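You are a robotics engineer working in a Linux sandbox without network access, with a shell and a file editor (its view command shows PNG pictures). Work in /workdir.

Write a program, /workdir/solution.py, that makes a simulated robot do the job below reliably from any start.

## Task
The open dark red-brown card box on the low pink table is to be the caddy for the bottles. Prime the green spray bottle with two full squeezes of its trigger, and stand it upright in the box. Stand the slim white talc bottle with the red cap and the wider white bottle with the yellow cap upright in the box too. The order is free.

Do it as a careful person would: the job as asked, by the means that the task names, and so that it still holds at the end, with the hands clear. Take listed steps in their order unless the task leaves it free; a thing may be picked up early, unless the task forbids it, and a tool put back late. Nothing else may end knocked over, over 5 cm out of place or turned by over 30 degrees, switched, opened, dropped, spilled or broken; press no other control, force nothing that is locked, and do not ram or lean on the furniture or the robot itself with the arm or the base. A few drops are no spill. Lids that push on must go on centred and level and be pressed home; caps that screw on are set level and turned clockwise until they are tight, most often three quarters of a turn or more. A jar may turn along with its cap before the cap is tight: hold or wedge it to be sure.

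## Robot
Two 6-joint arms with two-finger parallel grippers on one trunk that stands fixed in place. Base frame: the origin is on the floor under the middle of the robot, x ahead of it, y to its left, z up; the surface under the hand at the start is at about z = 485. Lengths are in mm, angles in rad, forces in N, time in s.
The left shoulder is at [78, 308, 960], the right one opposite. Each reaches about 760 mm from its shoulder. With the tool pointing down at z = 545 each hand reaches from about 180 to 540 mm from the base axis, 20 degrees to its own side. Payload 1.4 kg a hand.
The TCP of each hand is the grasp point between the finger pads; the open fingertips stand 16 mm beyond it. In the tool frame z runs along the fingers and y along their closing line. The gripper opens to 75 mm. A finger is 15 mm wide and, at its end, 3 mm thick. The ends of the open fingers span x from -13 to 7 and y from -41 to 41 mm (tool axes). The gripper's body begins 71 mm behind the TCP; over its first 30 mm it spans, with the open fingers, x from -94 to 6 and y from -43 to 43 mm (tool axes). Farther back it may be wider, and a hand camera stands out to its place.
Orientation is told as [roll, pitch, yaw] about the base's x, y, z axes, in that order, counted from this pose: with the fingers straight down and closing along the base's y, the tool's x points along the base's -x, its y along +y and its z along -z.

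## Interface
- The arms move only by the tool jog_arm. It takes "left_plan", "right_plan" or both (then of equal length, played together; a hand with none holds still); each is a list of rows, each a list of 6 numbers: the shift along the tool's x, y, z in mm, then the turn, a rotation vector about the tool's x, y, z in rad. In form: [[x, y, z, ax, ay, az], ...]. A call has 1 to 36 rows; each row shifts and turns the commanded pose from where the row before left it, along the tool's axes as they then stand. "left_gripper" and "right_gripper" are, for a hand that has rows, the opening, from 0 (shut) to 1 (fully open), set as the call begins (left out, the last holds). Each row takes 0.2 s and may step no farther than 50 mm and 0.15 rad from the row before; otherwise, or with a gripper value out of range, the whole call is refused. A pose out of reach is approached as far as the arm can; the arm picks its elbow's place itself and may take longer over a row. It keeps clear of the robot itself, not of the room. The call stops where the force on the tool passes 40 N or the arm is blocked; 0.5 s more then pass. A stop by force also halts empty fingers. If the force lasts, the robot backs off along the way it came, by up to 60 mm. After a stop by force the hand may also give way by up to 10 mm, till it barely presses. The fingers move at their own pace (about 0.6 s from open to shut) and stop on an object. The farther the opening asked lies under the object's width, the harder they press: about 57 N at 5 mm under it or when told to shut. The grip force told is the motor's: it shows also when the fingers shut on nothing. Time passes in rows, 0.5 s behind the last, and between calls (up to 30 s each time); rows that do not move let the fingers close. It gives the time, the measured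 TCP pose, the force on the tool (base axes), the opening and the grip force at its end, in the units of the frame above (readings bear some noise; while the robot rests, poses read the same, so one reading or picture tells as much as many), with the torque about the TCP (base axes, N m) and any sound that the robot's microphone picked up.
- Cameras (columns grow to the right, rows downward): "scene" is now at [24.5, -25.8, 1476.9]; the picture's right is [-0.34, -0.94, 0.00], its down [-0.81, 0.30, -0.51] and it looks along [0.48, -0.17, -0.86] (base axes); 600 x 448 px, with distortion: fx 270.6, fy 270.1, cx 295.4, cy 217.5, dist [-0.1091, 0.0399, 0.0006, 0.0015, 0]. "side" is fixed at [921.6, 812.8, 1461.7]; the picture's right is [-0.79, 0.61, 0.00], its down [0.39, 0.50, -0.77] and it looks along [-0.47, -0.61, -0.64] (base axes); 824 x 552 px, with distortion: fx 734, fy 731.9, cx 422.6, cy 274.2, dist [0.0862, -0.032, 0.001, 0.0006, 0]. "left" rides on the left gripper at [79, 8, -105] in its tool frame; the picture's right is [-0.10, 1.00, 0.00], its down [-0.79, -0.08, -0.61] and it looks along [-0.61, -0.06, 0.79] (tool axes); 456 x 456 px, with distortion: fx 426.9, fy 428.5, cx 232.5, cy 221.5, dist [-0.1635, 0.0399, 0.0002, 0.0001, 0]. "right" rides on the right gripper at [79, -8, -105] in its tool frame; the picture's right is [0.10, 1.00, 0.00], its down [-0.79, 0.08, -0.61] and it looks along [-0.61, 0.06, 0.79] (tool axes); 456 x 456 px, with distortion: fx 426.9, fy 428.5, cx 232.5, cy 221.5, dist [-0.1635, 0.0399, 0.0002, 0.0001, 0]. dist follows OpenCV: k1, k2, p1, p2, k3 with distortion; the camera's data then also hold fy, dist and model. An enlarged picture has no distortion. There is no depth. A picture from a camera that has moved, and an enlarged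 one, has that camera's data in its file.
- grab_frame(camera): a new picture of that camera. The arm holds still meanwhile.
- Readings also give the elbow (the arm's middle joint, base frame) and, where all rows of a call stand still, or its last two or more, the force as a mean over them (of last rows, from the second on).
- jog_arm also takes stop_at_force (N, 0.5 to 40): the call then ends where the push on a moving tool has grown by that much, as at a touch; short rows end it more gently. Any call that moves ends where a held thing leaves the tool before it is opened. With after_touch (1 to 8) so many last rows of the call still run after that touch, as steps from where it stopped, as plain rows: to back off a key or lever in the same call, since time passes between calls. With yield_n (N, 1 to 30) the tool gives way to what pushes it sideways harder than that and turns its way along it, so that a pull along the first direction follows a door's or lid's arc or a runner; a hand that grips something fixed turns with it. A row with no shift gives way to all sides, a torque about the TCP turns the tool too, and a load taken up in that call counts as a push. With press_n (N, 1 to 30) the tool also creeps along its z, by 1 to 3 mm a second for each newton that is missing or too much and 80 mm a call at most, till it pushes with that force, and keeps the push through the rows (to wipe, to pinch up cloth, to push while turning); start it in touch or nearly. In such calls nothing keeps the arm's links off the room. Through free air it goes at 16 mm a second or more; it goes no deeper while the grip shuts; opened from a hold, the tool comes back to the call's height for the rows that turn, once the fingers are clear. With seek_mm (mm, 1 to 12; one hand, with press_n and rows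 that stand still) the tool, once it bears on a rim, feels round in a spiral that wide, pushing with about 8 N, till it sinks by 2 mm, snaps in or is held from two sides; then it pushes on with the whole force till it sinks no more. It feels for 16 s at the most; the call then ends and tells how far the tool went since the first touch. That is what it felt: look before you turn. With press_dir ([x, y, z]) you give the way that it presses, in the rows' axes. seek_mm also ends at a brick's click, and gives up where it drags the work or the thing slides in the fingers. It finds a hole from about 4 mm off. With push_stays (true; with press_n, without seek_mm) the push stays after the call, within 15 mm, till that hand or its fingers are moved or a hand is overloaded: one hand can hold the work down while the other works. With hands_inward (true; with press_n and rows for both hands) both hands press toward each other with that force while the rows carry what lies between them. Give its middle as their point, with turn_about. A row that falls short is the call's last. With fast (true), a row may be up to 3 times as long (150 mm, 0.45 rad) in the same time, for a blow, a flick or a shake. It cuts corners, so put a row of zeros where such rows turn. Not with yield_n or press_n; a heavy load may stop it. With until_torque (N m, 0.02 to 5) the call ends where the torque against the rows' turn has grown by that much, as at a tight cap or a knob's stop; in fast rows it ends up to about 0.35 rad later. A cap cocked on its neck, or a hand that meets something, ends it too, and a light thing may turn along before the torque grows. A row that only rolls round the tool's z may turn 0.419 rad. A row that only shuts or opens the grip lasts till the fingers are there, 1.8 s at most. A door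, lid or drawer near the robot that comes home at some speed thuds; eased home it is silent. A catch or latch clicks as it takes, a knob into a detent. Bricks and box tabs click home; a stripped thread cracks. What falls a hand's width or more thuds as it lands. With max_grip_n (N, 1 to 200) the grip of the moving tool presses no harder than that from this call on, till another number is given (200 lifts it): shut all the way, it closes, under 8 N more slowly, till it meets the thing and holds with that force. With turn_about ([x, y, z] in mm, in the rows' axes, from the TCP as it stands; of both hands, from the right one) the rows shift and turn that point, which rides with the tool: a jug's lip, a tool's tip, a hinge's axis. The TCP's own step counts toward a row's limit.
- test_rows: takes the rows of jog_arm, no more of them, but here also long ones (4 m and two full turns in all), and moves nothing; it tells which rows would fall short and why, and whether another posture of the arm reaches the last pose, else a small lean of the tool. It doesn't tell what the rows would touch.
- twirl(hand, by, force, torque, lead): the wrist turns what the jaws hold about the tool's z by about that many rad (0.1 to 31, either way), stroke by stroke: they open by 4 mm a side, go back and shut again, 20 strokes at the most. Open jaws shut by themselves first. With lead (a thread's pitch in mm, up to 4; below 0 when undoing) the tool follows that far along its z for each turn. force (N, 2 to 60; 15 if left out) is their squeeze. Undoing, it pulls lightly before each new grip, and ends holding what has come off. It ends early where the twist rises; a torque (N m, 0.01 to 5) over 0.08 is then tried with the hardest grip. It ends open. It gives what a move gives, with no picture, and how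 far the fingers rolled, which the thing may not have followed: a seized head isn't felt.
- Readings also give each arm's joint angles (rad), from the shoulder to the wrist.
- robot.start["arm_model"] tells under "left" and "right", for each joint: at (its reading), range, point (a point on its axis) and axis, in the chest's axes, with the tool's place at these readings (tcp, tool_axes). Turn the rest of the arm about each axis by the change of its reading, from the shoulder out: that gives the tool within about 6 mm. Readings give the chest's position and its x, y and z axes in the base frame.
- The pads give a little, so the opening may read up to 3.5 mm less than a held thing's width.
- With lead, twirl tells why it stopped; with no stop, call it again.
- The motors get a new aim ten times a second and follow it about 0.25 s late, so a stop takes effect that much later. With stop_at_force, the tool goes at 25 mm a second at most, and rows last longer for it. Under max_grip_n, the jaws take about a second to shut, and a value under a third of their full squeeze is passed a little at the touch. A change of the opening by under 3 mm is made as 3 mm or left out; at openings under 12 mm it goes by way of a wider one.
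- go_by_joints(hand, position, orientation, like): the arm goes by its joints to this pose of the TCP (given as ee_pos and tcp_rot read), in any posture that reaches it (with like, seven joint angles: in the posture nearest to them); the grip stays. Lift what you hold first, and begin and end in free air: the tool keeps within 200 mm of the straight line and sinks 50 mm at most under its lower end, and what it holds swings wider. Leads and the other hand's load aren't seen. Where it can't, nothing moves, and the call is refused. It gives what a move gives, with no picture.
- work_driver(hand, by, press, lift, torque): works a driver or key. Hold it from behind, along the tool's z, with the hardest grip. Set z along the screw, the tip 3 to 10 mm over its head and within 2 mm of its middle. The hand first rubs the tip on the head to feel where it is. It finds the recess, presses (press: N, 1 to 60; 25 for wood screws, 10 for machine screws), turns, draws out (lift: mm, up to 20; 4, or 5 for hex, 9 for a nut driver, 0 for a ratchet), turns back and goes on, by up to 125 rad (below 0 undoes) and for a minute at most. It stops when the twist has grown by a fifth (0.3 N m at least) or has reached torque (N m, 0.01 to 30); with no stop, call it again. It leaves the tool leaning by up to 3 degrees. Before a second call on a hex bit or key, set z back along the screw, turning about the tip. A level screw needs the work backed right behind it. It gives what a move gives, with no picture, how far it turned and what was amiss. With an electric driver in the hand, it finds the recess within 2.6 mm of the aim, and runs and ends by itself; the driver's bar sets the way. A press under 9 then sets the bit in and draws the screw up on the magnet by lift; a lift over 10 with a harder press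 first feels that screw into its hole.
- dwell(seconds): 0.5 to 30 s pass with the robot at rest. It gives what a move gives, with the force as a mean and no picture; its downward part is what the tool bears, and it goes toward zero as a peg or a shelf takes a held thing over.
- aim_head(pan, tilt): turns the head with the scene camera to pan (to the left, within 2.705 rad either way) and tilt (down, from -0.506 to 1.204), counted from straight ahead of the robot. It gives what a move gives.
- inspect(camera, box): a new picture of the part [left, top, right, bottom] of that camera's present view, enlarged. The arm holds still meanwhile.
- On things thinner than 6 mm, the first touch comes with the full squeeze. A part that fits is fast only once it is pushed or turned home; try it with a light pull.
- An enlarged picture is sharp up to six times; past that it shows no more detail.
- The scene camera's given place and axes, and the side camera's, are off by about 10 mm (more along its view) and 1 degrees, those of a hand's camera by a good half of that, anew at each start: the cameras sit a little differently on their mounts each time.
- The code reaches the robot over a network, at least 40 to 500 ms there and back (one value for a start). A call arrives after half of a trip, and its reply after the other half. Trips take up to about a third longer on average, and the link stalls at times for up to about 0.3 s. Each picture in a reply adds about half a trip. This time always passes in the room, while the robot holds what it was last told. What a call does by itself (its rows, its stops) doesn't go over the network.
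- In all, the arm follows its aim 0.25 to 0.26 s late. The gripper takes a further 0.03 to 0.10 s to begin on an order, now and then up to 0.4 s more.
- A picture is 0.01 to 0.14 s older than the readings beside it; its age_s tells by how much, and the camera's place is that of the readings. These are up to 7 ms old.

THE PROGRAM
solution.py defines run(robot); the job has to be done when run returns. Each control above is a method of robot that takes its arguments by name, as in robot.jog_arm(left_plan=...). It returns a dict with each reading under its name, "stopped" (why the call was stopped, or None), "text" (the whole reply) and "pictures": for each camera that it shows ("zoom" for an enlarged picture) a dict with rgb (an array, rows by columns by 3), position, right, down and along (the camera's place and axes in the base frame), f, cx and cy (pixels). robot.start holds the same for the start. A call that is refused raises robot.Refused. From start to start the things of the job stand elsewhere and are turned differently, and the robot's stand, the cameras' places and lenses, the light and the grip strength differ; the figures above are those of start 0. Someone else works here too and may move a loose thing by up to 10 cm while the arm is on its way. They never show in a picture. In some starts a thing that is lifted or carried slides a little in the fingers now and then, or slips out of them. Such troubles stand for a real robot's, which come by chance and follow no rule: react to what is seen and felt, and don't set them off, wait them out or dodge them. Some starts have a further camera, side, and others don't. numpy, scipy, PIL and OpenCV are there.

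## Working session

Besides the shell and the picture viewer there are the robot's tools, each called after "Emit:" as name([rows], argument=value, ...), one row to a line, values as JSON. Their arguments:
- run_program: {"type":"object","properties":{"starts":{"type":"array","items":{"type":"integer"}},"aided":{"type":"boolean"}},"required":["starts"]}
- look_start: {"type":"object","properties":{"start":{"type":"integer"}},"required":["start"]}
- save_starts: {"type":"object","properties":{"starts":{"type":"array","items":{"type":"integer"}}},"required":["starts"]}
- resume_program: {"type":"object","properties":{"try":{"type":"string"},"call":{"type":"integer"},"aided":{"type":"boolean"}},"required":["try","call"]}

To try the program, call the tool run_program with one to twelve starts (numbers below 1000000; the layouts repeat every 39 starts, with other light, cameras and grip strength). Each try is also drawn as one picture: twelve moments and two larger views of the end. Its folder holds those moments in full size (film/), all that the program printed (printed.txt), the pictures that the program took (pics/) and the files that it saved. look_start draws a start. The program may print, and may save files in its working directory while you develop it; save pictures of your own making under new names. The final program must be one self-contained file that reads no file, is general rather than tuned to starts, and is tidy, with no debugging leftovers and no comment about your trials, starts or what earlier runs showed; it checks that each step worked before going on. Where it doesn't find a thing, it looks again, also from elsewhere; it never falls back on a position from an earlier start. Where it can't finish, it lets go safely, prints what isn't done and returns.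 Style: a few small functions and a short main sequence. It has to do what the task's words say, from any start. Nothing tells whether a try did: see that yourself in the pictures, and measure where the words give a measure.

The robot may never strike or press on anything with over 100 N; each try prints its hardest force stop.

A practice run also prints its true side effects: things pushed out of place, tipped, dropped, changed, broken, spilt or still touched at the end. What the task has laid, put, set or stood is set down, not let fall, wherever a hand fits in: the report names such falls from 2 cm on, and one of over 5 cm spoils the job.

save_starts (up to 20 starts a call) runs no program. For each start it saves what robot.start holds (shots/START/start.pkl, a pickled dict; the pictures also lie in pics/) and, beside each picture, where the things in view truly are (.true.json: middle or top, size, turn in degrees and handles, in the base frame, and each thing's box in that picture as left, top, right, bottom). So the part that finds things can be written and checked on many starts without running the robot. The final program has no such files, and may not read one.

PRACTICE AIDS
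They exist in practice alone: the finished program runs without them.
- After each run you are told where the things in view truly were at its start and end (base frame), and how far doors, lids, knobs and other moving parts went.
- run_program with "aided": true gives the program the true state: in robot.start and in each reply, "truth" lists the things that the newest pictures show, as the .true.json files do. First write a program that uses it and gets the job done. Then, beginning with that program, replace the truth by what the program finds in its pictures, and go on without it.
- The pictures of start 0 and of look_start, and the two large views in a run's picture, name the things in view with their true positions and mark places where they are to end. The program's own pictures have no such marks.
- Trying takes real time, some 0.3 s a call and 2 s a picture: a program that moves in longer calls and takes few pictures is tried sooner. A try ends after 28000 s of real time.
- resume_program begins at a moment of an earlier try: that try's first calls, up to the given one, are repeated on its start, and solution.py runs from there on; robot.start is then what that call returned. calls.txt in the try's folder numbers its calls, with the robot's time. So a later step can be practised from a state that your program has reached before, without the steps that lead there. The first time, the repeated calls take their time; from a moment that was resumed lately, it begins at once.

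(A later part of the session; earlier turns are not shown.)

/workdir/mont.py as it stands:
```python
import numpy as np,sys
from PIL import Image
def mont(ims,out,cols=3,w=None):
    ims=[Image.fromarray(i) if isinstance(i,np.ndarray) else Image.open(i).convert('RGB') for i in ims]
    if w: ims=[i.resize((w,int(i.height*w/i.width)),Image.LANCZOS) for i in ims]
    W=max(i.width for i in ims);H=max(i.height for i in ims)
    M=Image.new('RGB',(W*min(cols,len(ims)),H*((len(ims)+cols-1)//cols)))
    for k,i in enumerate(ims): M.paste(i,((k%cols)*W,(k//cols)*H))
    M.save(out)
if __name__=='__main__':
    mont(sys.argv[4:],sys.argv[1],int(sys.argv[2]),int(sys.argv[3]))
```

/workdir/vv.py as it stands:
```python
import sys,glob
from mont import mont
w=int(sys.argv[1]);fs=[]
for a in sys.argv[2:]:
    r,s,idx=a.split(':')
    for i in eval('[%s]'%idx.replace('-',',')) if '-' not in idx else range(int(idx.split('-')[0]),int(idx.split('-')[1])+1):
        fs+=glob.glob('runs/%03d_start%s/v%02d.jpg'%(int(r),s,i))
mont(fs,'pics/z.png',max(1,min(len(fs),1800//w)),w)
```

View /workdir/runs/014_start12/film.png

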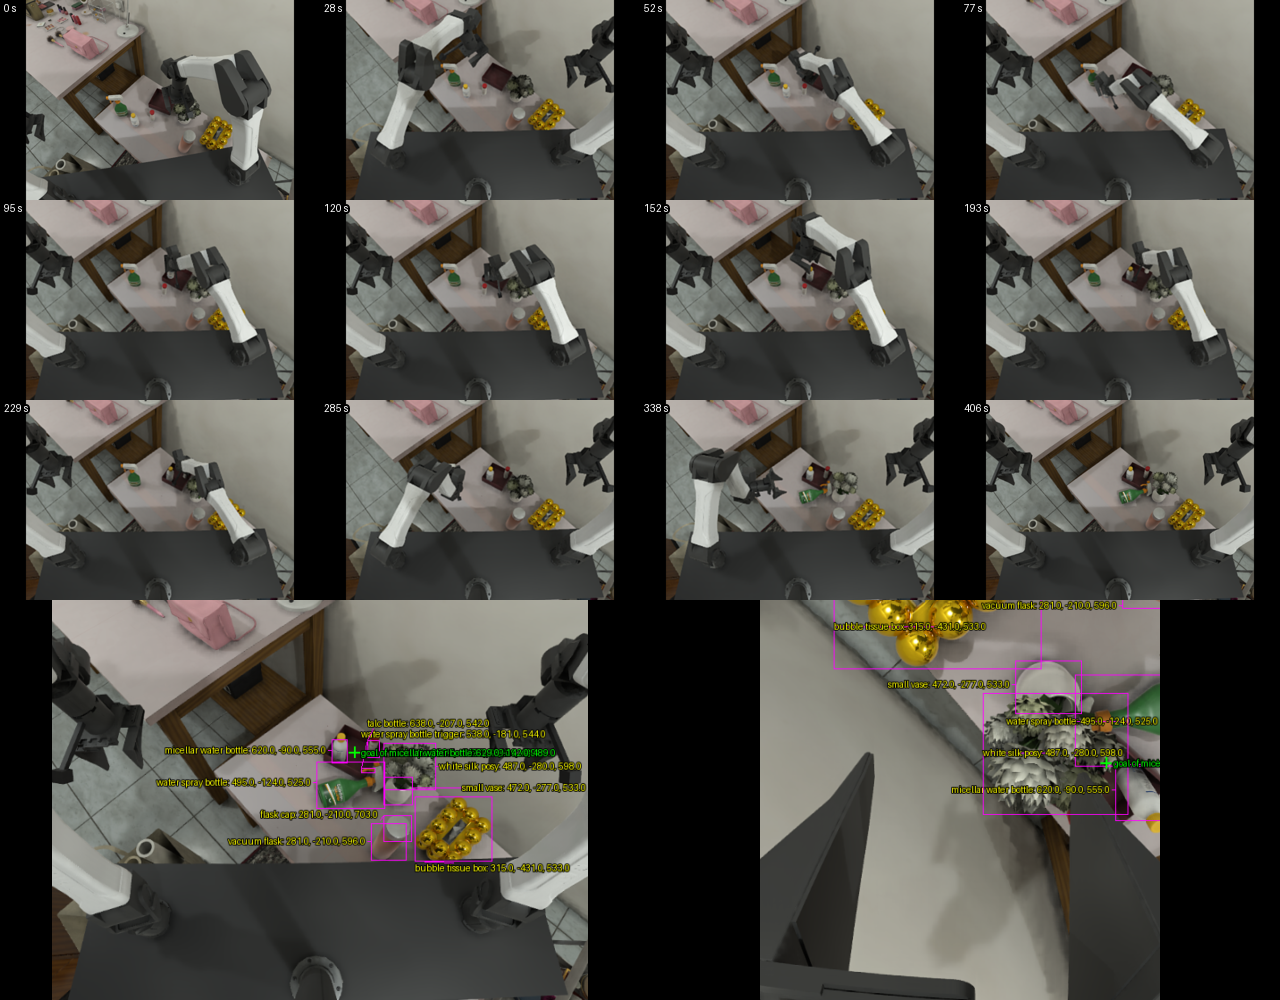

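```bash
cd /workdir; python vv.py 450 14:12:29-33 14:12:35; grep -h "lower\|hold" runs/014_start*/log.txt | grep -i "spray\|t6[0-9] .*z14\|z15" | cut -c1-190; awk '$1>=176 && $1<=184' runs/014_start12/lead.txt
```

```text
 165   307  hold 31 spray q 0.42 m 2.8 [-4.7  1.9  4.8] [-0.5  1.  -0.9] gap 29.0
 177   322  lower l t67 h-28 z148 60/1 51/1 40/-2 31/-1 21/-1 18/-1 14/-1 10/2 7/-0 7/1 7/1 xy [ 2.6 -2.1] gap 28.8
 159   296  hold 31 spray q 0.42 m 1.2 [1.8 1.6 0.9] [ 0.6 -1.1  0.8] gap 31.2
 172   309  lower l t-55 h-91 z155 71/-0 60/-1 50/-1 42/-2 32/-2 22/-3 17/-2 14/-2 9/-3 6/-3 2/-2 1/-1 1/2 xy [ 1.7 -0.8] gap 31.2
 297   522  hold 57 spray q 0.53 m 1.7 [ 1.  -0.1  3.4] [ 0.   3.8 -0.4] gap 23.9
 165   300  hold 31 spray q 0.60 m 0.5 [ 1.9 -0.3 -0.1] [-0.7  0.1 -0.3] gap 23.8
 264   463  hold 50 spray q 0.58 m 0.5 [-0.7  0.7 -0.4] [ 0.6 -0.9 -0.6] gap 23.8
 310   537  hold 59 spray q 0.64 m 0.7 [ 2.7  0.2 -2. ] [ 0.2 -3.6 -0.5] gap 23.8
 318   551  hold 61 spray q 0.68 m 0.2 [-0.3  0.7  1.6] [-0.   1.  -0.8] gap 23.8
 222   429  hold 44 spray q 0.37 m 2.2 [-0.3  0.1 -1. ] [0.1 5.3 0.8] gap 23.8
 160   304  hold 31 spray q 0.47 m 2.7 [ 6.  -0.5  0.4] [ 1.  -0.4 -0.1] gap 23.9
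 263   477  hold 50 spray q 0.48 m 2.4 [-3.2 -0.1  2.8] [ 0.6 -3.4  0.5] gap 23.9
176 l 14 q [-0.63, 1.39, 1.59, -0.99, -0.56, 0.28] lead [1, -18, -26, -88, -18, 5] miss [-4.5  1.2  1.3]
177 l 14 q [-0.63, 1.4, 1.59, -0.99, -0.57, 0.28] lead [0, -16, -21, -81, -16, 7] miss [-4.5  1.8  1.1]
180 l 14 q [-0.48, 1.21, 2.02, -1.16, -0.67, 0.37] lead [3, -52, -10, -84, -39, 6] miss [20.2 -5.1  0.4]
181 l 14 q [-0.48, 1.17, 2.03, -1.18, -0.7, 0.38] lead [1, -51, -8, -88, -37, -2] miss [-0.4  1.4 -0.2]
```

View /workdir/pics/z.png

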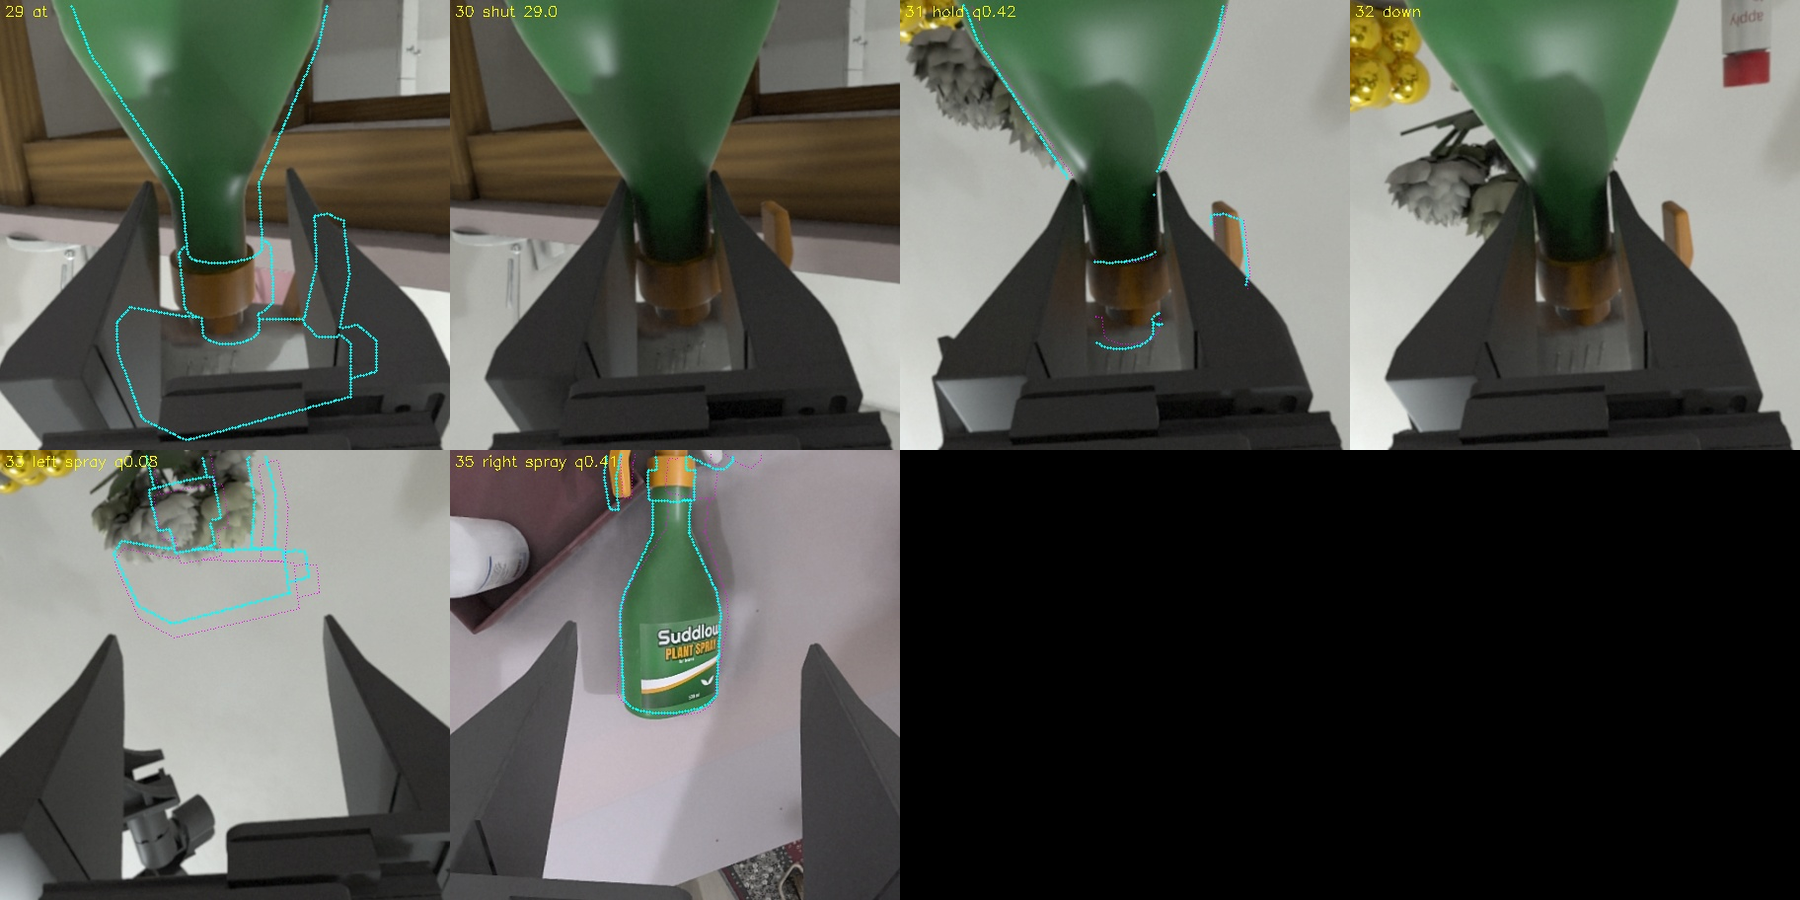

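```bash
cd /workdir; sed -n '175,184p' runs/014_start12/calls.txt | cut -c1-200; cp solution.py /tmp/sol.bak; cat > solution.py <<'EOF'
import numpy as np, cv2
def run(robot):
    print(robot.start['text'][:900])
    ims=[]
    for c in ('left','side'):
        try: ims.append(cv2.resize(robot.grab_frame(camera=c)['pictures'][c]['rgb'],None,fx=1,fy=1))
        except Exception as e: print(e)
    ims.append(robot.inspect(camera='scene',box=[200,120,400,270])['pictures']['zoom']['rgb'])
    for i,im in enumerate(ims): cv2.imwrite('v%02d.jpg'%i,im[...,::-1])
EOF
```

```text
175 319.6 s jog_arm
176 320.7 s jog_arm
177 321.8 s jog_arm
178 322.2 s grab_frame
179 324.3 s jog_arm
180 327.6 s jog_arm
181 329.1 s jog_arm
182 331.1 s jog_arm
183 331.4 s grab_frame
184 333.4 s jog_arm
```

Emit:
resume_program(try="014_start12", call=179, aided=true)

```text
start 12: the program ran to its end; ended at 326 s after 3 calls; force stops 0; side effects: spray is still touched; picture: runs/015_start12/film.png
truly, at the start (base frame, mm): water spray bottle trigger middle [590.0, 195.0, 665.0], turned to -0.0 degrees (shut 0.0, open 20.0); water spray bottle middle [589.0, 164.0, 597.0], turned -92.0 degrees; gift case top [626.0, -143.0, 489.0], turned 147.0 degrees; talc bottle middle [511.0, -48.0, 538.0], turned 33.0 degrees; micellar water bottle middle [495.0, 71.0, 551.0], turned -170.0 degrees; flask cap middle [281.0, -210.0, 703.0], turned 45.0 degrees; white silk posy middle [469.0, -258.0, 597.0], turned 45.0 degrees; vacuum flask middle [281.0, -210.0, 596.0], turned 45.0 degrees; talc bottle cap middle [511.0, -48.0, 585.0], turned 33.0 degrees; lid middle [495.0, 71.0, 612.0], turned -170.0 degrees; small vase middle [473.0, -261.0, 533.0], turned 45.0 degrees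; bubble tissue box middle [315.0, -431.0, 533.0], turned 42.0 degrees; keepsake box middle [626.0, -143.0, 510.0], turned 147.0 degrees
truly, at the end (base frame, mm): water spray bottle trigger middle [511.0, -105.0, 666.0], turned to -0.0 degrees (shut 0.0, open 20.0); water spray bottle middle [480.0, -95.0, 599.0], turned -177.0 degrees; gift case top [627.0, -143.0, 489.0], turned 147.0 degrees; talc bottle middle [637.0, -208.0, 542.0], turned -15.0 degrees; micellar water bottle middle [619.0, -90.0, 555.0], turned 174.0 degrees; lid middle [619.0, -90.0, 616.0], turned 174.0 degrees; white silk posy middle [469.0, -258.0, 597.0], turned 45.0 degrees; talc bottle cap middle [637.0, -208.0, 589.0], turned -15.0 degrees; small vase middle [473.0, -261.0, 533.0], turned 45.0 degrees; keepsake box middle [627.0, -143.0, 510.0], turned 147.0 degrees; vacuum flask middle [281.0, -210.0, 596.0], turned 45.0 degrees; flask cap middle [281.0, -210.0, 703.0], turned 45.0 degrees; bubble tissue box middle [315.0, -431.0, 533.0], turned 42.0 degrees
truly, parts that move: water spray bottle trigger turns from 0 (shut) to 20 (open) degrees: -0 at the start, -0 to -0 on the way, -0 at the end
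t: 324.3
left_ee_pos: [472.3, -95.1, 649.2]
left_tcp_rot: [0.201, -1.231, -1.442]
left_wrist_force: [-2.7, 1.5, -0.6]
left_mean force: [-2.09, 1.63, -1.23]
left_wrist_torque: [0.02, -0.02, 0.01]
left_finger_gap: 47.8
left_gripper_force: 0.0
left_joint angles: [0.627, 1.395, 0.0, 1.588, -1.014, 1.005, -0.291]
left_elbow: [287.0, 136.0, 1006.0]
right_ee_pos: [334.2, -413.8, 924.8]
right_tcp_rot: [0.01, -0.038, -0.07]
right_wrist_force: [0.6, -0.4, -1.1]
right_mean force: [1.28, -0.17, -0.11]
right_wrist_torque: [0.0, 0.07, -0.03]
right_finger_gap: 74.8
right_gripper_force: 0.1
right_joint angles: [-0.363, 0.243, 0.0, 1.766, 1.1, 1.55, -0.293]
right_elbow: [138.1, -330.0, 1215.9]
left joints allow a turn about the tool's z of: [1.745, -2.269]
chest position: [0.1, -0.1, 960.1]
chest axes: [[1.0, 0.0, -0.0001], [0.0, 1.0, 0.0], [0.0001, 0.0, 1.0]]
head pan, tilt: [-0.002, 1.148]
```

```bash
cd /workdir; cp /tmp/sol.bak solution.py; python vv.py 600 15:12:0-2; python - <<'EOF'
import numpy as np,re,glob
for f in sorted(glob.glob('runs/014_*/lead.txt')):
    for s in 'lr':
        L=np.array([eval(re.search(r'lead (\[.*?\])',l)[1]) for l in open(f) if l.split()[1]==s])
        if len(L): print(f[5:17],s,len(L),'mean',L.mean(0).round(),'sd',L.std(0).round(),'min',L.min(0),'max',L.max(0))
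EOF
head -30 runs/014_start12/lead.txt
```

```text
014_start12/ l 55 mean [ -0. -13. -10. -34.  -4.   2.] sd [ 3. 19. 14. 45. 15.  5.] min [  -8  -54  -36 -102  -39   -7] max [ 7 21 21 18 38 12]
014_start12/ r 98 mean [-1. -0. -7. -8. -4. -1.] sd [ 4. 16. 12. 11.  7.  5.] min [-10 -31 -42 -41 -16 -14] max [ 6 24 23 11 12 10]
014_start20/ l 157 mean [-3. -1. -7.  6. 13. -4.] sd [ 3. 13. 10. 26. 22.  5.] min [-14 -31 -33 -28 -21 -17] max [ 4 23 18 98 73  6]
014_start20/ r 57 mean [ 1.  2. -3. -1.  1.  0.] sd [ 3. 12.  6.  7.  5.  5.] min [ -5 -22 -16 -17  -9 -10] max [ 7 21 11 13 12 11]
014_start22/ l 74 mean [ -0.   3. -14.  -3.   6.   3.] sd [ 4. 22. 12. 24. 14.  7.] min [ -7 -61 -38 -53 -14 -13] max [ 8 35 33 56 38 36]
014_start22/ r 165 mean [ -1. -11.  -2. -22.  -8.  -2.] sd [ 3. 20. 11. 27. 13.  6.] min [ -10  -86  -34 -107  -69  -17] max [ 5 16 27  8 12  9]
014_start37/ l 44 mean [-0.  3. -2. -6. -0. -0.] sd [ 3. 14.  9.  7.  5.  4.] min [ -6 -30 -21 -19 -11  -7] max [ 6 23 25  6 11 10]
014_start37/ r 96 mean [ -1.   3. -11.  -3.  -3.   1.] sd [ 3. 14. 10.  9.  7.  5.] min [ -7 -28 -35 -27 -23 -11] max [ 5 31 11 22 11 11]
014_start4/l l 141 mean [ 0. -0. -5. -0.  8.  3.] sd [ 4. 13.  8. 16. 19.  7.] min [ -9 -33 -21 -46 -17 -11] max [11 25 16 77 72 37]
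014_start4/l r 24 mean [-2. -1.  1. -1.  2. -1.] sd [ 4. 13.  6.  4.  6.  4.] min [ -8 -21 -10 -10  -9  -8] max [ 4 17 13  9 11  4]
014_start9/l l 46 mean [-0. -8. -7. -3. 14. -2.] sd [ 4. 16.  9. 14. 16.  4.] min [ -8 -41 -26 -52 -10 -10] max [ 9 24 11 41 40  6]
014_start9/l r 145 mean [ 0. -0. -3. -4.  1.  1.] sd [ 4. 17. 10. 10.  8.  6.] min [ -9 -64 -30 -38 -11 -17] max [ 9 31 21 18 31 13]
1 l 21 q [0.6, 0.46, 1.25, 1.43, 0.01, 0.6] lead [1, -9, -4, 3, -2, 1] miss [-0.2 -0.2  3.8]
2 l 40 q [0.37, 0.26, 1.5, 1.39, -0.0, 0.37] lead [-3, -24, 21, -12, -2, -5] miss [-1.9  2.2 -1.6]
3 l 40 q [0.36, 0.24, 1.78, 1.1, 0.0, 0.37] lead [0, 6, 4, 1, -4, -7] miss [ 0.7 -0.6 -4.2]
4 r 21 q [0.39, 0.44, 1.62, 1.08, 0.01, 0.39] lead [2, -15, -7, 5, -2, 3] miss [ 1.6 -1.3  6.2]
5 r 14 q [0.39, 0.43, 1.62, 1.08, 0.01, 0.39] lead [5, -12, -10, 6, -3, 6] miss [ 0.1 -0.8 -0.1]
6 r 40 q [-0.35, 0.27, 1.74, 1.12, -0.01, -0.35] lead [-5, -13, 9, 2, 9, -7] miss [-4.7 -0.3 -4.1]
7 r 14 q [-0.36, 0.27, 1.76, 1.12, -0.0, -0.37] lead [-6, -13, 8, -3, 12, -4] miss [ 1.5  0.3 -0. ]
10 l 40 q [-0.52, 1.02, 0.78, 1.04, -0.18, 0.49] lead [-4, 21, -25, 7, -2, 2] miss [ 3.9 -0.7 -1.3]
11 l 40 q [-0.52, 1.16, 0.98, 0.69, -0.17, 0.5] lead [0, 18, 2, -5, -2, 6] miss [-7.   0.5 -3.2]
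12 l 14 q [-0.52, 1.16, 1.0, 0.69, -0.17, 0.5] lead [1, 8, 7, -12, 0, 3] miss [ 3.  -1.7  3.3]
14 l 40 q [-0.52, 1.07, 0.74, 1.06, -0.17, 0.51] lead [1, -13, 6, -7, -2, 1] miss [4.3 0.  9.9]
15 l 14 q [-0.52, 1.04, 0.75, 1.06, -0.18, 0.51] lead [0, -12, -2, -3, 2, -4] miss [1.2 0.2 1.3]
16 l 40 q [0.3, 0.29, 1.77, 1.04, -0.01, 0.32] lead [7, -12, 5, -1, 2, -3] miss [-3.1 -1.3 -1.3]
17 r 40 q [0.55, 1.12, 0.73, 1.16, -0.49, -1.83] lead [4, 6, -7, 4, -6, -1] miss [ 4.3  1.7 -1.5]
18 r 40 q [0.56, 1.57, 0.67, 0.77, -0.51, -1.82] lead [-1, 7, 11, -16, -10, -9] miss [-0.1 -3.  -5. ]
20 r 40 q [0.56, 1.5, 0.75, 0.78, -0.5, -1.83] lead [0, -27, 23, -14, -11, -5] miss [-7.6  5.3 12.5]
21 r 14 q [0.56, 1.45, 0.78, 0.78, -0.51, -1.83] lead [2, -20, 11, -11, -9, -3] miss [ 0.9  1.3 -0.6]
22 r 40 q [0.76, 1.19, 0.99, 0.77, -0.01, -0.0] lead [3, -15, 0, 1, 6, 6] miss [-0.1 -3.9  0.5]
24 r 40 q [0.76, 1.16, 0.99, 0.8, -0.01, -0.0] lead [3, -17, -4, 3, 5, 6] miss [1.2 0.2 0.8]
25 r 40 q [0.83, 0.87, 1.73, -0.15, -0.25, 0.39] lead [6, -19, 10, -13, -8, 5] miss [-1.4  1.6  0.3]
26 r 40 q [0.84, 1.11, 1.68, -0.35, -0.27, 0.39] lead [1, 12, 0, -15, -4, 1] miss [-10.5   4.2  -7.2]
27 r 14 q [0.84, 1.14, 1.68, -0.37, -0.27, 0.39] lead [-3, 11, -7, 2, -1, -4] miss [-0.   1.8 -0. ]
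30 r 14 q [0.8, 1.33, 1.43, -0.32, -0.24, 0.37] lead [-3, 15, -10, 7, 2, -1] miss [-1.9 -0.1 -0.7]
31 r 14 q [0.8, 1.33, 1.42, -0.32, -0.24, 0.37] lead [-3, 14, -7, 7, 4, 0] miss [-0.8  0.2  0.5]
33 r 14 q [0.78, 1.52, 1.13, -0.21, -0.22, 0.36] lead [-6, 19, -15, 8, 6, -6] miss [ 1.2  0.5 -1.5]
34 r 14 q [0.77, 1.53, 1.12, -0.2, -0.22, 0.36] lead [-4, 17, -11, 2, 4, -9] miss [ 0.4 -0.6  0.4]
38 r 14 q [0.77, 1.33, 1.3, -0.13, -0.21, 0.35] lead [-2, -30, 4, -14, 0, -1] miss [24.1 -6.1  9.7]
39 r 14 q [0.77, 1.28, 1.31, -0.13, -0.21, 0.35] lead [3, -31, 4, -24, -5, 1] miss [ 1.8 -2.5  0.2]
40 r 40 q [0.77, 1.19, 1.36, -0.1, -0.21, 0.35] lead [1, -26, 1, -10, -6, 2] miss [-4.1  2.1 -0.9]
41 r 32 q [0.41, 1.23, 1.21, -0.03, -0.17, 0.29] lead [-5, 2, -12, -16, -1, -2] miss [-7.9  3.3 -7.9]
```

View /workdir/pics/z.png

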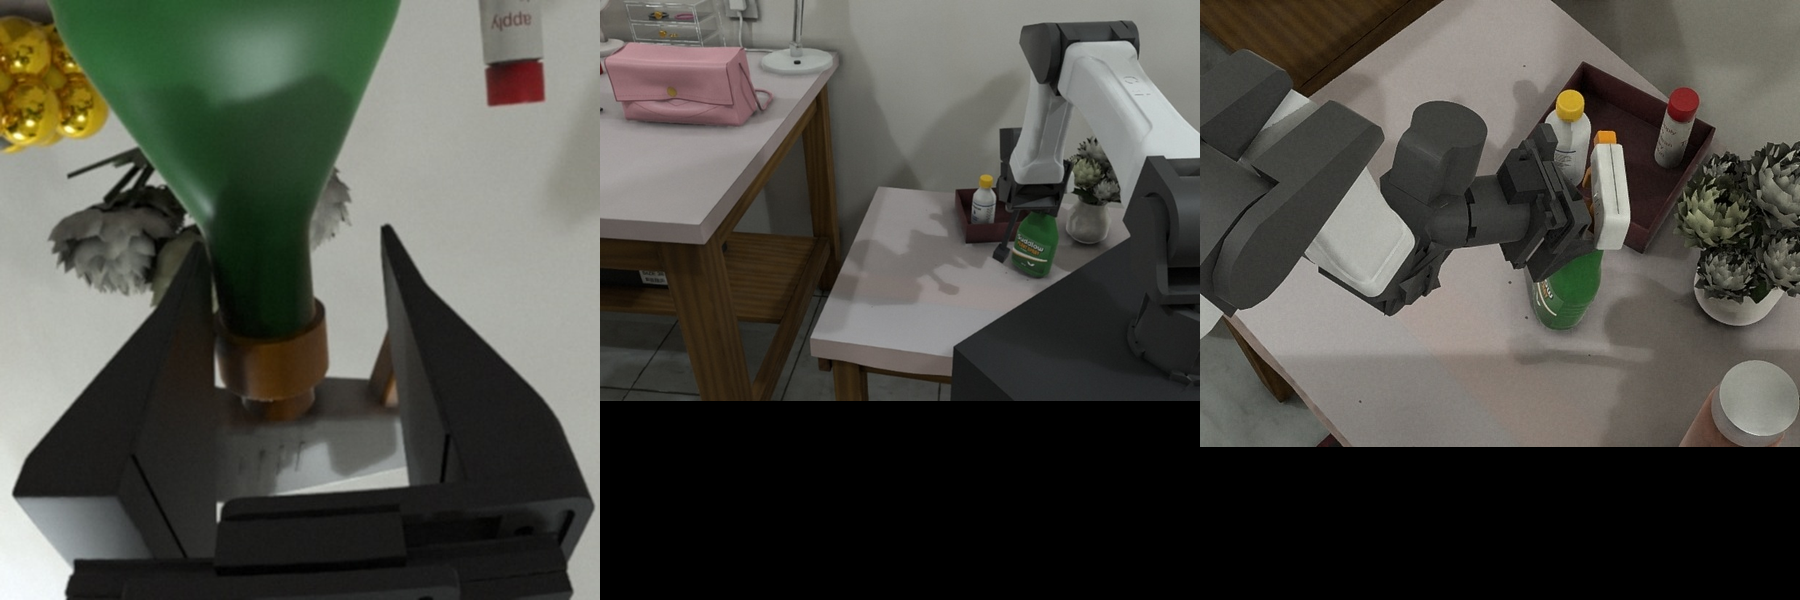

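```bash
cd /workdir; awk '$2=="l" && $1>=150' runs/014_start12/lead.txt | cut -c1-120; echo; grep -n "grip \|lower\|STEP" runs/014_start22/log.txt | cut -c1-100 | tail -12;  awk '$2=="r" && $1>=225 && $1<300' runs/014_start22/lead.txt | cut -c1-120 | awk 'NR%2==0'
```

```text
151 l 14 q [-0.52, 1.29, 1.83, -1.06, 0.75, -0.39] lead [5, 11, -6, 7, -3, 1] miss [-2.3 -2.2 -0.8]
152 l 14 q [-0.51, 1.29, 1.82, -1.04, 0.74, -0.39] lead [4, 11, -3, 3, -3, 0] miss [-0.5  0.1  0.8]
154 l 14 q [-0.45, 1.39, 1.64, -0.97, 0.7, -0.37] lead [2, 13, -12, 7, 4, 4] miss [ 2.2  1.  -1.7]
155 l 14 q [-0.45, 1.39, 1.62, -0.96, 0.7, -0.37] lead [1, 14, -9, -6, 7, 10] miss [0.8 0.1 0.5]
159 l 14 q [-0.45, 1.19, 1.79, -0.8, 0.69, -0.36] lead [3, -53, -9, -65, 17, 2] miss [52.1 17.6 -4.9]
160 l 14 q [-0.45, 1.13, 1.8, -0.85, 0.7, -0.35] lead [0, -54, -22, -95, 38, 4] miss [11.7  4.8 -2.4]
161 l 14 q [-0.45, 1.13, 1.78, -0.87, 0.72, -0.35] lead [-1, -53, -22, -102, 34, 6] miss [-0.1  1.3  0.3]
162 l 40 q [-0.62, 1.13, 1.77, -0.91, -0.51, 0.28] lead [-3, -38, -33, -95, -23, 10] miss [-2.5 10.2 -3.3]
163 l 14 q [-0.63, 1.14, 1.75, -0.91, -0.56, 0.29] lead [-2, -27, -29, -86, -23, 8] miss [-10.    3.    0.8]
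164 l 14 q [-0.63, 1.14, 1.75, -0.9, -0.56, 0.29] lead [-1, -22, -26, -87, -25, 5] miss [-3.9  1.1  0.7]
166 l 14 q [-0.63, 1.15, 1.75, -0.89, -0.56, 0.29] lead [0, -25, -21, -90, -26, 5] miss [ 1.  -0.2  0.7]
167 l 14 q [-0.63, 1.18, 1.75, -0.91, -0.57, 0.29] lead [1, -23, -36, -97, -25, 3] miss [ 5.7 -3.5 -2.6]
168 l 14 q [-0.63, 1.23, 1.7, -0.93, -0.57, 0.29] lead [1, -20, -32, -101, -24, 1] miss [-2.2  0.3  0.6]
169 l 14 q [-0.63, 1.27, 1.69, -0.95, -0.57, 0.29] lead [0, -24, -29, -102, -22, 1] miss [1.1 0.4 0.3]
170 l 14 q [-0.63, 1.3, 1.67, -0.96, -0.56, 0.29] lead [-1, -22, -31, -100, -22, 1] miss [-0.7  0.5 -0.6]
171 l 14 q [-0.63, 1.33, 1.64, -0.97, -0.56, 0.29] lead [0, -23, -32, -96, -22, 1] miss [-0.1 -0.4  0.2]
172 l 14 q [-0.63, 1.34, 1.63, -0.98, -0.57, 0.29] lead [0, -21, -34, -95, -21, 0] miss [-0.9  0.1 -0.2]
173 l 14 q [-0.63, 1.36, 1.62, -0.98, -0.57, 0.29] lead [0, -21, -33, -94, -19, 0] miss [-0.3 -0.4  0.2]
174 l 14 q [-0.63, 1.37, 1.61, -0.98, -0.56, 0.28] lead [0, -24, -29, -92, -19, 2] miss [-0.2  0.3  0.8]
175 l 14 q [-0.63, 1.38, 1.6, -0.98, -0.57, 0.28] lead [-1, -21, -30, -92, -18, 3] miss [-1.2  0.5 -0.4]
176 l 14 q [-0.63, 1.39, 1.59, -0.99, -0.56, 0.28] lead [1, -18, -26, -88, -18, 5] miss [-4.5  1.2  1.3]
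177 l 14 q [-0.63, 1.4, 1.59, -0.99, -0.57, 0.28] lead [0, -16, -21, -81, -16, 7] miss [-4.5  1.8  1.1]
180 l 14 q [-0.48, 1.21, 2.02, -1.16, -0.67, 0.37] lead [3, -52, -10, -84, -39, 6] miss [20.2 -5.1  0.4]
181 l 14 q [-0.48, 1.17, 2.03, -1.18, -0.7, 0.38] lead [1, -51, -8, -88, -37, -2] miss [-0.4  1.4 -0.2]
185 l 14 q [-0.27, 0.96, 2.33, -1.31, -0.92, 0.51] lead [1, -25, 7, 8, -4, 12] miss [-7.4  6.   2.3]
186 l 14 q [-0.27, 0.96, 2.34, -1.28, -0.92, 0.53] lead [2, -19, 7, 10, 2, 9] miss [-3.   0.6  0.4]
188 l 21 q [-0.27, 0.13, 2.33, -0.44, -0.92, 0.53] lead [-2, -21, -10, 18, 6, 4] miss [ 5.4 -2.7 -1.2]
189 l 14 q [-0.27, 0.13, 2.31, -0.41, -0.92, 0.53] lead [-4, -18, -3, 3, 8, -1] miss [-1.2  0.5 -0.6]
190 l 40 q [0.31, 0.26, 1.65, 1.15, 0.01, 0.33] lead [2, 6, -11, 8, 8, -7] miss [-0.3 -1.6 -4.9]
191 l 40 q [0.32, 0.3, 1.72, 1.05, 0.01, 0.32] lead [4, 7, 1, 2, 6, -4] miss [-2.   0.3 -3.1]
194 l 40 q [-0.53, 0.23, 2.09, -0.08, -0.18, 0.17] lead [-8, -12, 1, -2, 2, -6] miss [8.7 5.7 3.5]
195 l 14 q [-0.54, 0.22, 2.09, -0.08, -0.18, 0.16] lead [-5, -18, 4, -5, -4, -4] miss [ 1.3 -0.5  1.4]
196 l 40 q [-0.54, 1.2, 2.05, -1.05, -0.18, 0.16] lead [1, 9, -2, -6, -6, 0] miss [-12.3  -1.   -1.5]
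197 l 14 q [-0.54, 1.23, 2.04, -1.05, -0.19, 0.16] lead [4, 9, -4, 1, -3, 1] miss [-1.1 -1.5  0.2]
199 l 40 q [-0.53, 0.24, 2.11, -0.1, -0.19, 0.17] lead [-4, -14, -13, 11, 6, -2] miss [11.6  1.2  5.4]
200 l 14 q [-0.54, 0.21, 2.09, -0.08, -0.19, 0.17] lead [-5, -15, -3, -3, 7, -7] miss [-1.3  0.8 -0.4]
201 l 40 q [0.3, 0.29, 1.72, 1.08, -0.02, 0.3] lead [0, 2, -5, 1, 8, 1] miss [-1.4 -1.6 -4.2]

50: 158   286  grip 23.8 58.7 trig -0.0
53: 175   312  lower l t40 h45 z206 64/-2 52/-4 45/-4 35/-4 26/-2 14/-2 11/-4 6/-1 4/-1 4/0 xy [ 1.3
61: 191   339 STEP 1s prime spray l t78 h-47 z152
68: 213   376  grip 45.4 26.0 trig 20.0
72: 231   400  grip 45.7 27.9 trig 20.0
75: 242   428 STEP 1s shift spray r t15 h-32 z209
82: 259   454  grip 23.8 58.2 trig -0.0
85: 276   477  lower r t16 h-62 z209 65/-4 59/-3 48/-4 37/-4 27/-6 19/-2 17/-2 12/-3 7/-2 1/-3 0/-3 
89: 285   493 STEP 1s stow spray r t60 h-62 z206
96: 302   522  grip 23.8 58.0 trig -0.0
104: 332   573  lower r t63 h-35 z209 59/-5 55/-2 51/-5 30/-3 22/-6 14/0 14/-1 14/-2 xy [2.6 1.4] ga
108: 346   598 STEP 0s None
244 r 14 q [0.57, 0.99, 0.93, 1.35, 0.04, 0.08] lead [3, 7, 4, -3, -6, 6] miss [ 0.1  2.  -0.1]
247 r 40 q [0.6, 0.65, 1.69, 0.58, -0.12, 0.65] lead [1, -18, 13, -12, -6, 4] miss [ 7.5 -3.9  9.5]
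249 r 23 q [0.71, 0.52, 1.99, 0.39, -0.14, 0.74] lead [2, -15, 11, -8, -8, 9] miss [-2.8  1.8 -2.2]
253 r 14 q [0.65, 0.71, 1.86, 0.31, -0.15, 0.69] lead [-7, 11, -7, -2, 0, -9] miss [ 0.2 -0.3  0.1]
256 r 14 q [0.59, 0.9, 1.68, 0.3, -0.13, 0.62] lead [-5, 2, 6, -8, 2, -10] miss [-0.7  0.6  0.7]
261 r 14 q [0.59, 0.73, 1.65, 0.51, -0.13, 0.62] lead [-1, -48, -12, -17, 0, -3] miss [ 2.2 -1.1 -0.8]
263 r 14 q [0.61, 1.0, 1.12, 0.86, -0.21, 1.16] lead [1, -20, -13, -16, -12, 0] miss [-0.7  1.7 -2.1]
266 r 14 q [0.62, 1.04, 1.11, 0.82, -0.24, 1.16] lead [2, -21, 0, -23, -15, -6] miss [-2.6  4.  -4.1]
268 r 14 q [0.62, 1.08, 1.13, 0.79, -0.24, 1.15] lead [-1, -22, -10, -20, -11, -7] miss [ 1.6 -2.   1.5]
270 r 14 q [0.62, 1.12, 1.14, 0.73, -0.24, 1.15] lead [0, -22, 0, -21, -7, -2] miss [-2.2  0.  -1.2]
272 r 14 q [0.62, 1.13, 1.15, 0.72, -0.24, 1.15] lead [-2, -17, -6, -17, -4, 0] miss [ 0.7 -0.5  0.6]
274 r 14 q [0.62, 1.15, 1.14, 0.7, -0.24, 1.16] lead [-3, -18, -18, -19, -1, -1] miss [ 1.7 -2.2  1.6]
276 r 14 q [0.62, 1.16, 1.12, 0.7, -0.24, 1.15] lead [-1, -12, 3, -48, -3, 0] miss [-1.6  1.3 -3.6]
282 r 40 q [0.78, 0.81, 1.23, 0.96, -0.25, 1.32] lead [2, -16, -4, -2, -7, 3] miss [ 1.7 -4.3  2.2]
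286 r 40 q [0.6, 0.86, 1.07, 1.15, 0.02, 0.1] lead [0, 14, -8, 4, 4, -1] miss [ 0.5 -3.1 -7.2]
288 r 40 q [0.61, 0.92, 1.12, 1.06, 0.02, 0.11] lead [-1, 4, 10, -4, -7, 4] miss [-1.4  1.5 -0.4]
291 r 21 q [1.11, 1.21, 1.33, 0.67, -1.04, 1.73] lead [2, 10, 1, -14, -11, 2] miss [-1.2 -2.8  0.3]
295 r 14 q [0.97, 1.16, 1.45, 0.36, -1.04, 1.46] lead [-5, -22, 19, -19, 5, -13] miss [-1.6  0.5  0.9]
297 r 14 q [0.97, 1.15, 1.45, 0.36, -1.03, 1.46] lead [-3, -20, 18, -28, 7, -11] miss [-0.8 -0.2 -0.4]
```

```bash
cd /workdir; python - <<'EOF'
import numpy as np,re,glob
for f in sorted(glob.glob('runs/014_*/lead.txt')):
    for s in 'lr':
        ls=[l for l in open(f) if l.split()[1]==s]
        L=np.array([eval(re.search(r'lead (\[.*?\])',l)[1]) for l in ls]);Q=np.array([eval(re.search(r'q (\[.*?\])',l)[1]) for l in ls])
        d=np.diff(Q,axis=0);L=L[1:];ok=np.abs(L[:,3])<28
        print(f[5:17],s,' '.join('j%d %3.0f/%3.0f'%(j+1,np.median(L[ok&(d[:,j]>.03),j]),np.median(L[ok&(d[:,j]<-.03),j])) for j in range(6)))
EOF
grep -h "lower" runs/014_start*/log.txt | cut -c1-170;  awk '$1>=197 && $1<=202' runs/014_start20/lead.txt
```

```text
014_start12/ l j1   2/ -4 j2   9/-14 j3   4/ -6 j4   8/ -5 j5   7/ -2 j6   2/ -6
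014_start12/ r j1   3/ -5 j2  12/-16 j3   4/-10 j4   2/-15 j5   5/ -8 j6   4/ -7
014_start20/ l j1   0/ -7 j2   9/-15 j3   2/-10 j4   4/ -5 j5  10/ -7 j6   1/ -9
014_start20/ r j1   4/ -1 j2  12/-10 j3   2/ -7 j4   7/ -6 j5   6/ -4 j6   5/ -5
014_start22/ l j1   4/ -2 j2  21/ -2 j3  -4/-15 j4   4/  0 j5   1/ -7 j6   4/ -1
014_start22/ r j1   2/ -6 j2   6/-19 j3   9/ -4 j4  -2/-14 j5  10/ -8 j6   4/-11
014_start37/ l j1   4/ -4 j2  13/-14 j3   5/ -5 j4   2/-11 j5   5/ -5 j6   3/ -3
014_start37/ r j1   3/ -4 j2  14/-14 j3  -2/-15 j4   0/ -5 j5   8/ -7 j6   6/ -5
014_start4/l l j1   5/ -4 j2  11/-13 j3   2/ -9 j4   2/ -6 j5  11/ -7 j6   8/ -5
014_start4/l r j1   2/ -6 j2  14/ -9 j3   1/  0 j4   4/ -3 j5   8/ -5 j6   2/ -7
014_start9/l l j1   6/ -5 j2  10/-14 j3   4/ -4 j4   5/ -4 j5  22/ -5 j6   2/ -6
014_start9/l r j1   6/ -5 j2  13/-16 j3   4/ -7 j4   5/ -7 j5   8/ -6 j6   8/ -6
  62   115  lower r t40 h-14 z78 78/1 72/2 61/4 50/5 41/5 30/1 21/2 17/2 13/2 8/6 6/1 1/2 -2/4 -2/1 -3/5 xy [3.4 1.5] gap 43.8
 124   232  lower r t48 h-52 z85 67/2 59/2 46/3 36/4 27/-3 17/7 15/-1 8/4 5/8 1/7 -0/7 0/-1 xy [4.3 0.8] gap 28.8
 177   322  lower l t67 h-28 z148 60/1 51/1 40/-2 31/-1 21/-1 18/-1 14/-1 10/2 7/-0 7/1 7/1 xy [ 2.6 -2.1] gap 28.8
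  60   132  lower l t40 h-4 z79 66/3 54/4 46/5 35/0 27/3 16/4 13/1 11/0 6/1 0/4 -0/3 -0/5 xy [ 2.5 -1.5] gap 43.5
 123   238  lower l t66 h26 z81 64/2 56/4 44/4 34/5 24/4 15/4 13/4 8/3 6/3 2/5 2/4 1/6 xy [ 2.2 -2.4] gap 28.8
 172   309  lower l t-55 h-91 z155 71/-0 60/-1 50/-1 42/-2 32/-2 22/-3 17/-2 14/-2 9/-3 6/-3 2/-2 1/-1 1/2 xy [ 1.7 -0.8] gap 31.2
 306   531  lower l t-19 h-101 z211 62/-3 51/-6 45/-4 32/-4 21/-4 19/-4 17/-5 15/-3 xy [ 0.7 -0.5] gap 23.8
  60   123  lower r t51 h-38 z89 79/4 72/1 61/6 49/4 40/3 29/4 21/6 18/4 14/4 9/4 5/7 -0/-1 -2/-0 -2/1 xy [1.6 1.4] gap 28.8
 125   232  lower r t47 h-51 z127 65/2 55/3 46/2 35/5 25/2 16/3 13/-3 8/3 3/2 3/5 2/1 xy [2.9 1.9] gap 26.6
 175   312  lower l t40 h45 z206 64/-2 52/-4 45/-4 35/-4 26/-2 14/-2 11/-4 6/-1 4/-1 4/0 xy [ 1.3 -1.7] gap 23.8
 276   477  lower r t16 h-62 z209 65/-4 59/-3 48/-4 37/-4 27/-6 19/-2 17/-2 12/-3 7/-2 1/-3 0/-3 0/0 xy [1.2 0.9] gap 23.8
 332   573  lower r t63 h-35 z209 59/-5 55/-2 51/-5 30/-3 22/-6 14/0 14/-1 14/-2 xy [2.6 1.4] gap 23.8
  60   134  lower l t31 h36 z82 69/5 58/2 49/5 37/2 27/3 18/3 13/2 10/6 6/6 4/4 4/6 xy [ 2.  -0.9] gap 28.9
 122   260  lower r t46 h-44 z128 64/2 53/3 44/3 34/2 24/-1 15/4 11/-2 6/6 3/3 3/4 2/-0 xy [3.4 0.2] gap 26.1
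 180   358  lower r t51 h-32 z87 63/4 55/4 44/-1 33/5 25/4 15/4 12/5 7/4 2/4 -1/1 -3/5 -3/8 xy [1.9 0.9] gap 28.9
  76   143  lower l t0 h-2 z82 75/2 65/-0 55/1 45/1 36/2 25/1 15/3 11/4 7/2 3/2 -1/4 -2/3 -2/3 xy [1.  0.2] gap 44.5
 138   276  lower l t52 h-36 z85 66/0 56/1 46/4 35/5 26/3 15/3 12/4 9/0 4/6 2/7 2/7 xy [ 2.7 -0.2] gap 29.0
 234   444  lower l t-30 h-91 z216 63/-3 57/-2 45/-3 35/-5 26/-3 14/-2 11/-6 9/-4 3/-4 2/0 2/1 xy [-0.3  0.1] gap 23.8
  65   141  lower r t30 h-19 z80 64/3 55/2 43/2 33/5 23/3 13/4 9/2 4/4 2/-2 1/2 -1/7 xy [1.1 0.1] gap 43.4
 122   239  lower r t-13 h102 z98 78/2 68/4 57/2 47/3 36/1 28/2 18/4 13/2 10/-2 7/2 2/2 -2/2 -5/2 -9/0 -10/4 -11/6 xy [ 2.8 -0.3] gap 28.8
 176   323  lower l t-15 h-113 z212 67/-3 58/-3 49/-3 40/-3 30/-2 17/-3 14/-7 12/-3 7/-2 1/-2 1/-0 0/3 xy [0.6 0.1] gap 23.9
 273   490  lower r t4 h-85 z211 64/-3 53/-3 40/-3 36/-2 23/-5 11/-5 7/-3 5/-3 4/-1 xy [0.5 0.5] gap 23.9
198 r 14 q [1.03, 1.64, 1.09, -1.0, 0.6, -0.05] lead [7, 19, -16, 0, -4, 10] miss [-6.3 -4.  -1.1]
199 r 14 q [1.03, 1.67, 1.06, -1.01, 0.6, -0.04] lead [7, 11, -7, 1, 0, 5] miss [ 1.6 -0.4  0.5]
200 r 14 q [1.03, 1.67, 1.06, -1.0, 0.6, -0.04] lead [6, 3, 3, 0, 5, 0] miss [ 1.2 -0.4  0.8]
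201 r 14 q [1.03, 1.67, 1.07, -1.0, 0.6, -0.04] lead [5, -5, 1, -3, 8, 0] miss [ 6.7  1.8 -1.4]
```

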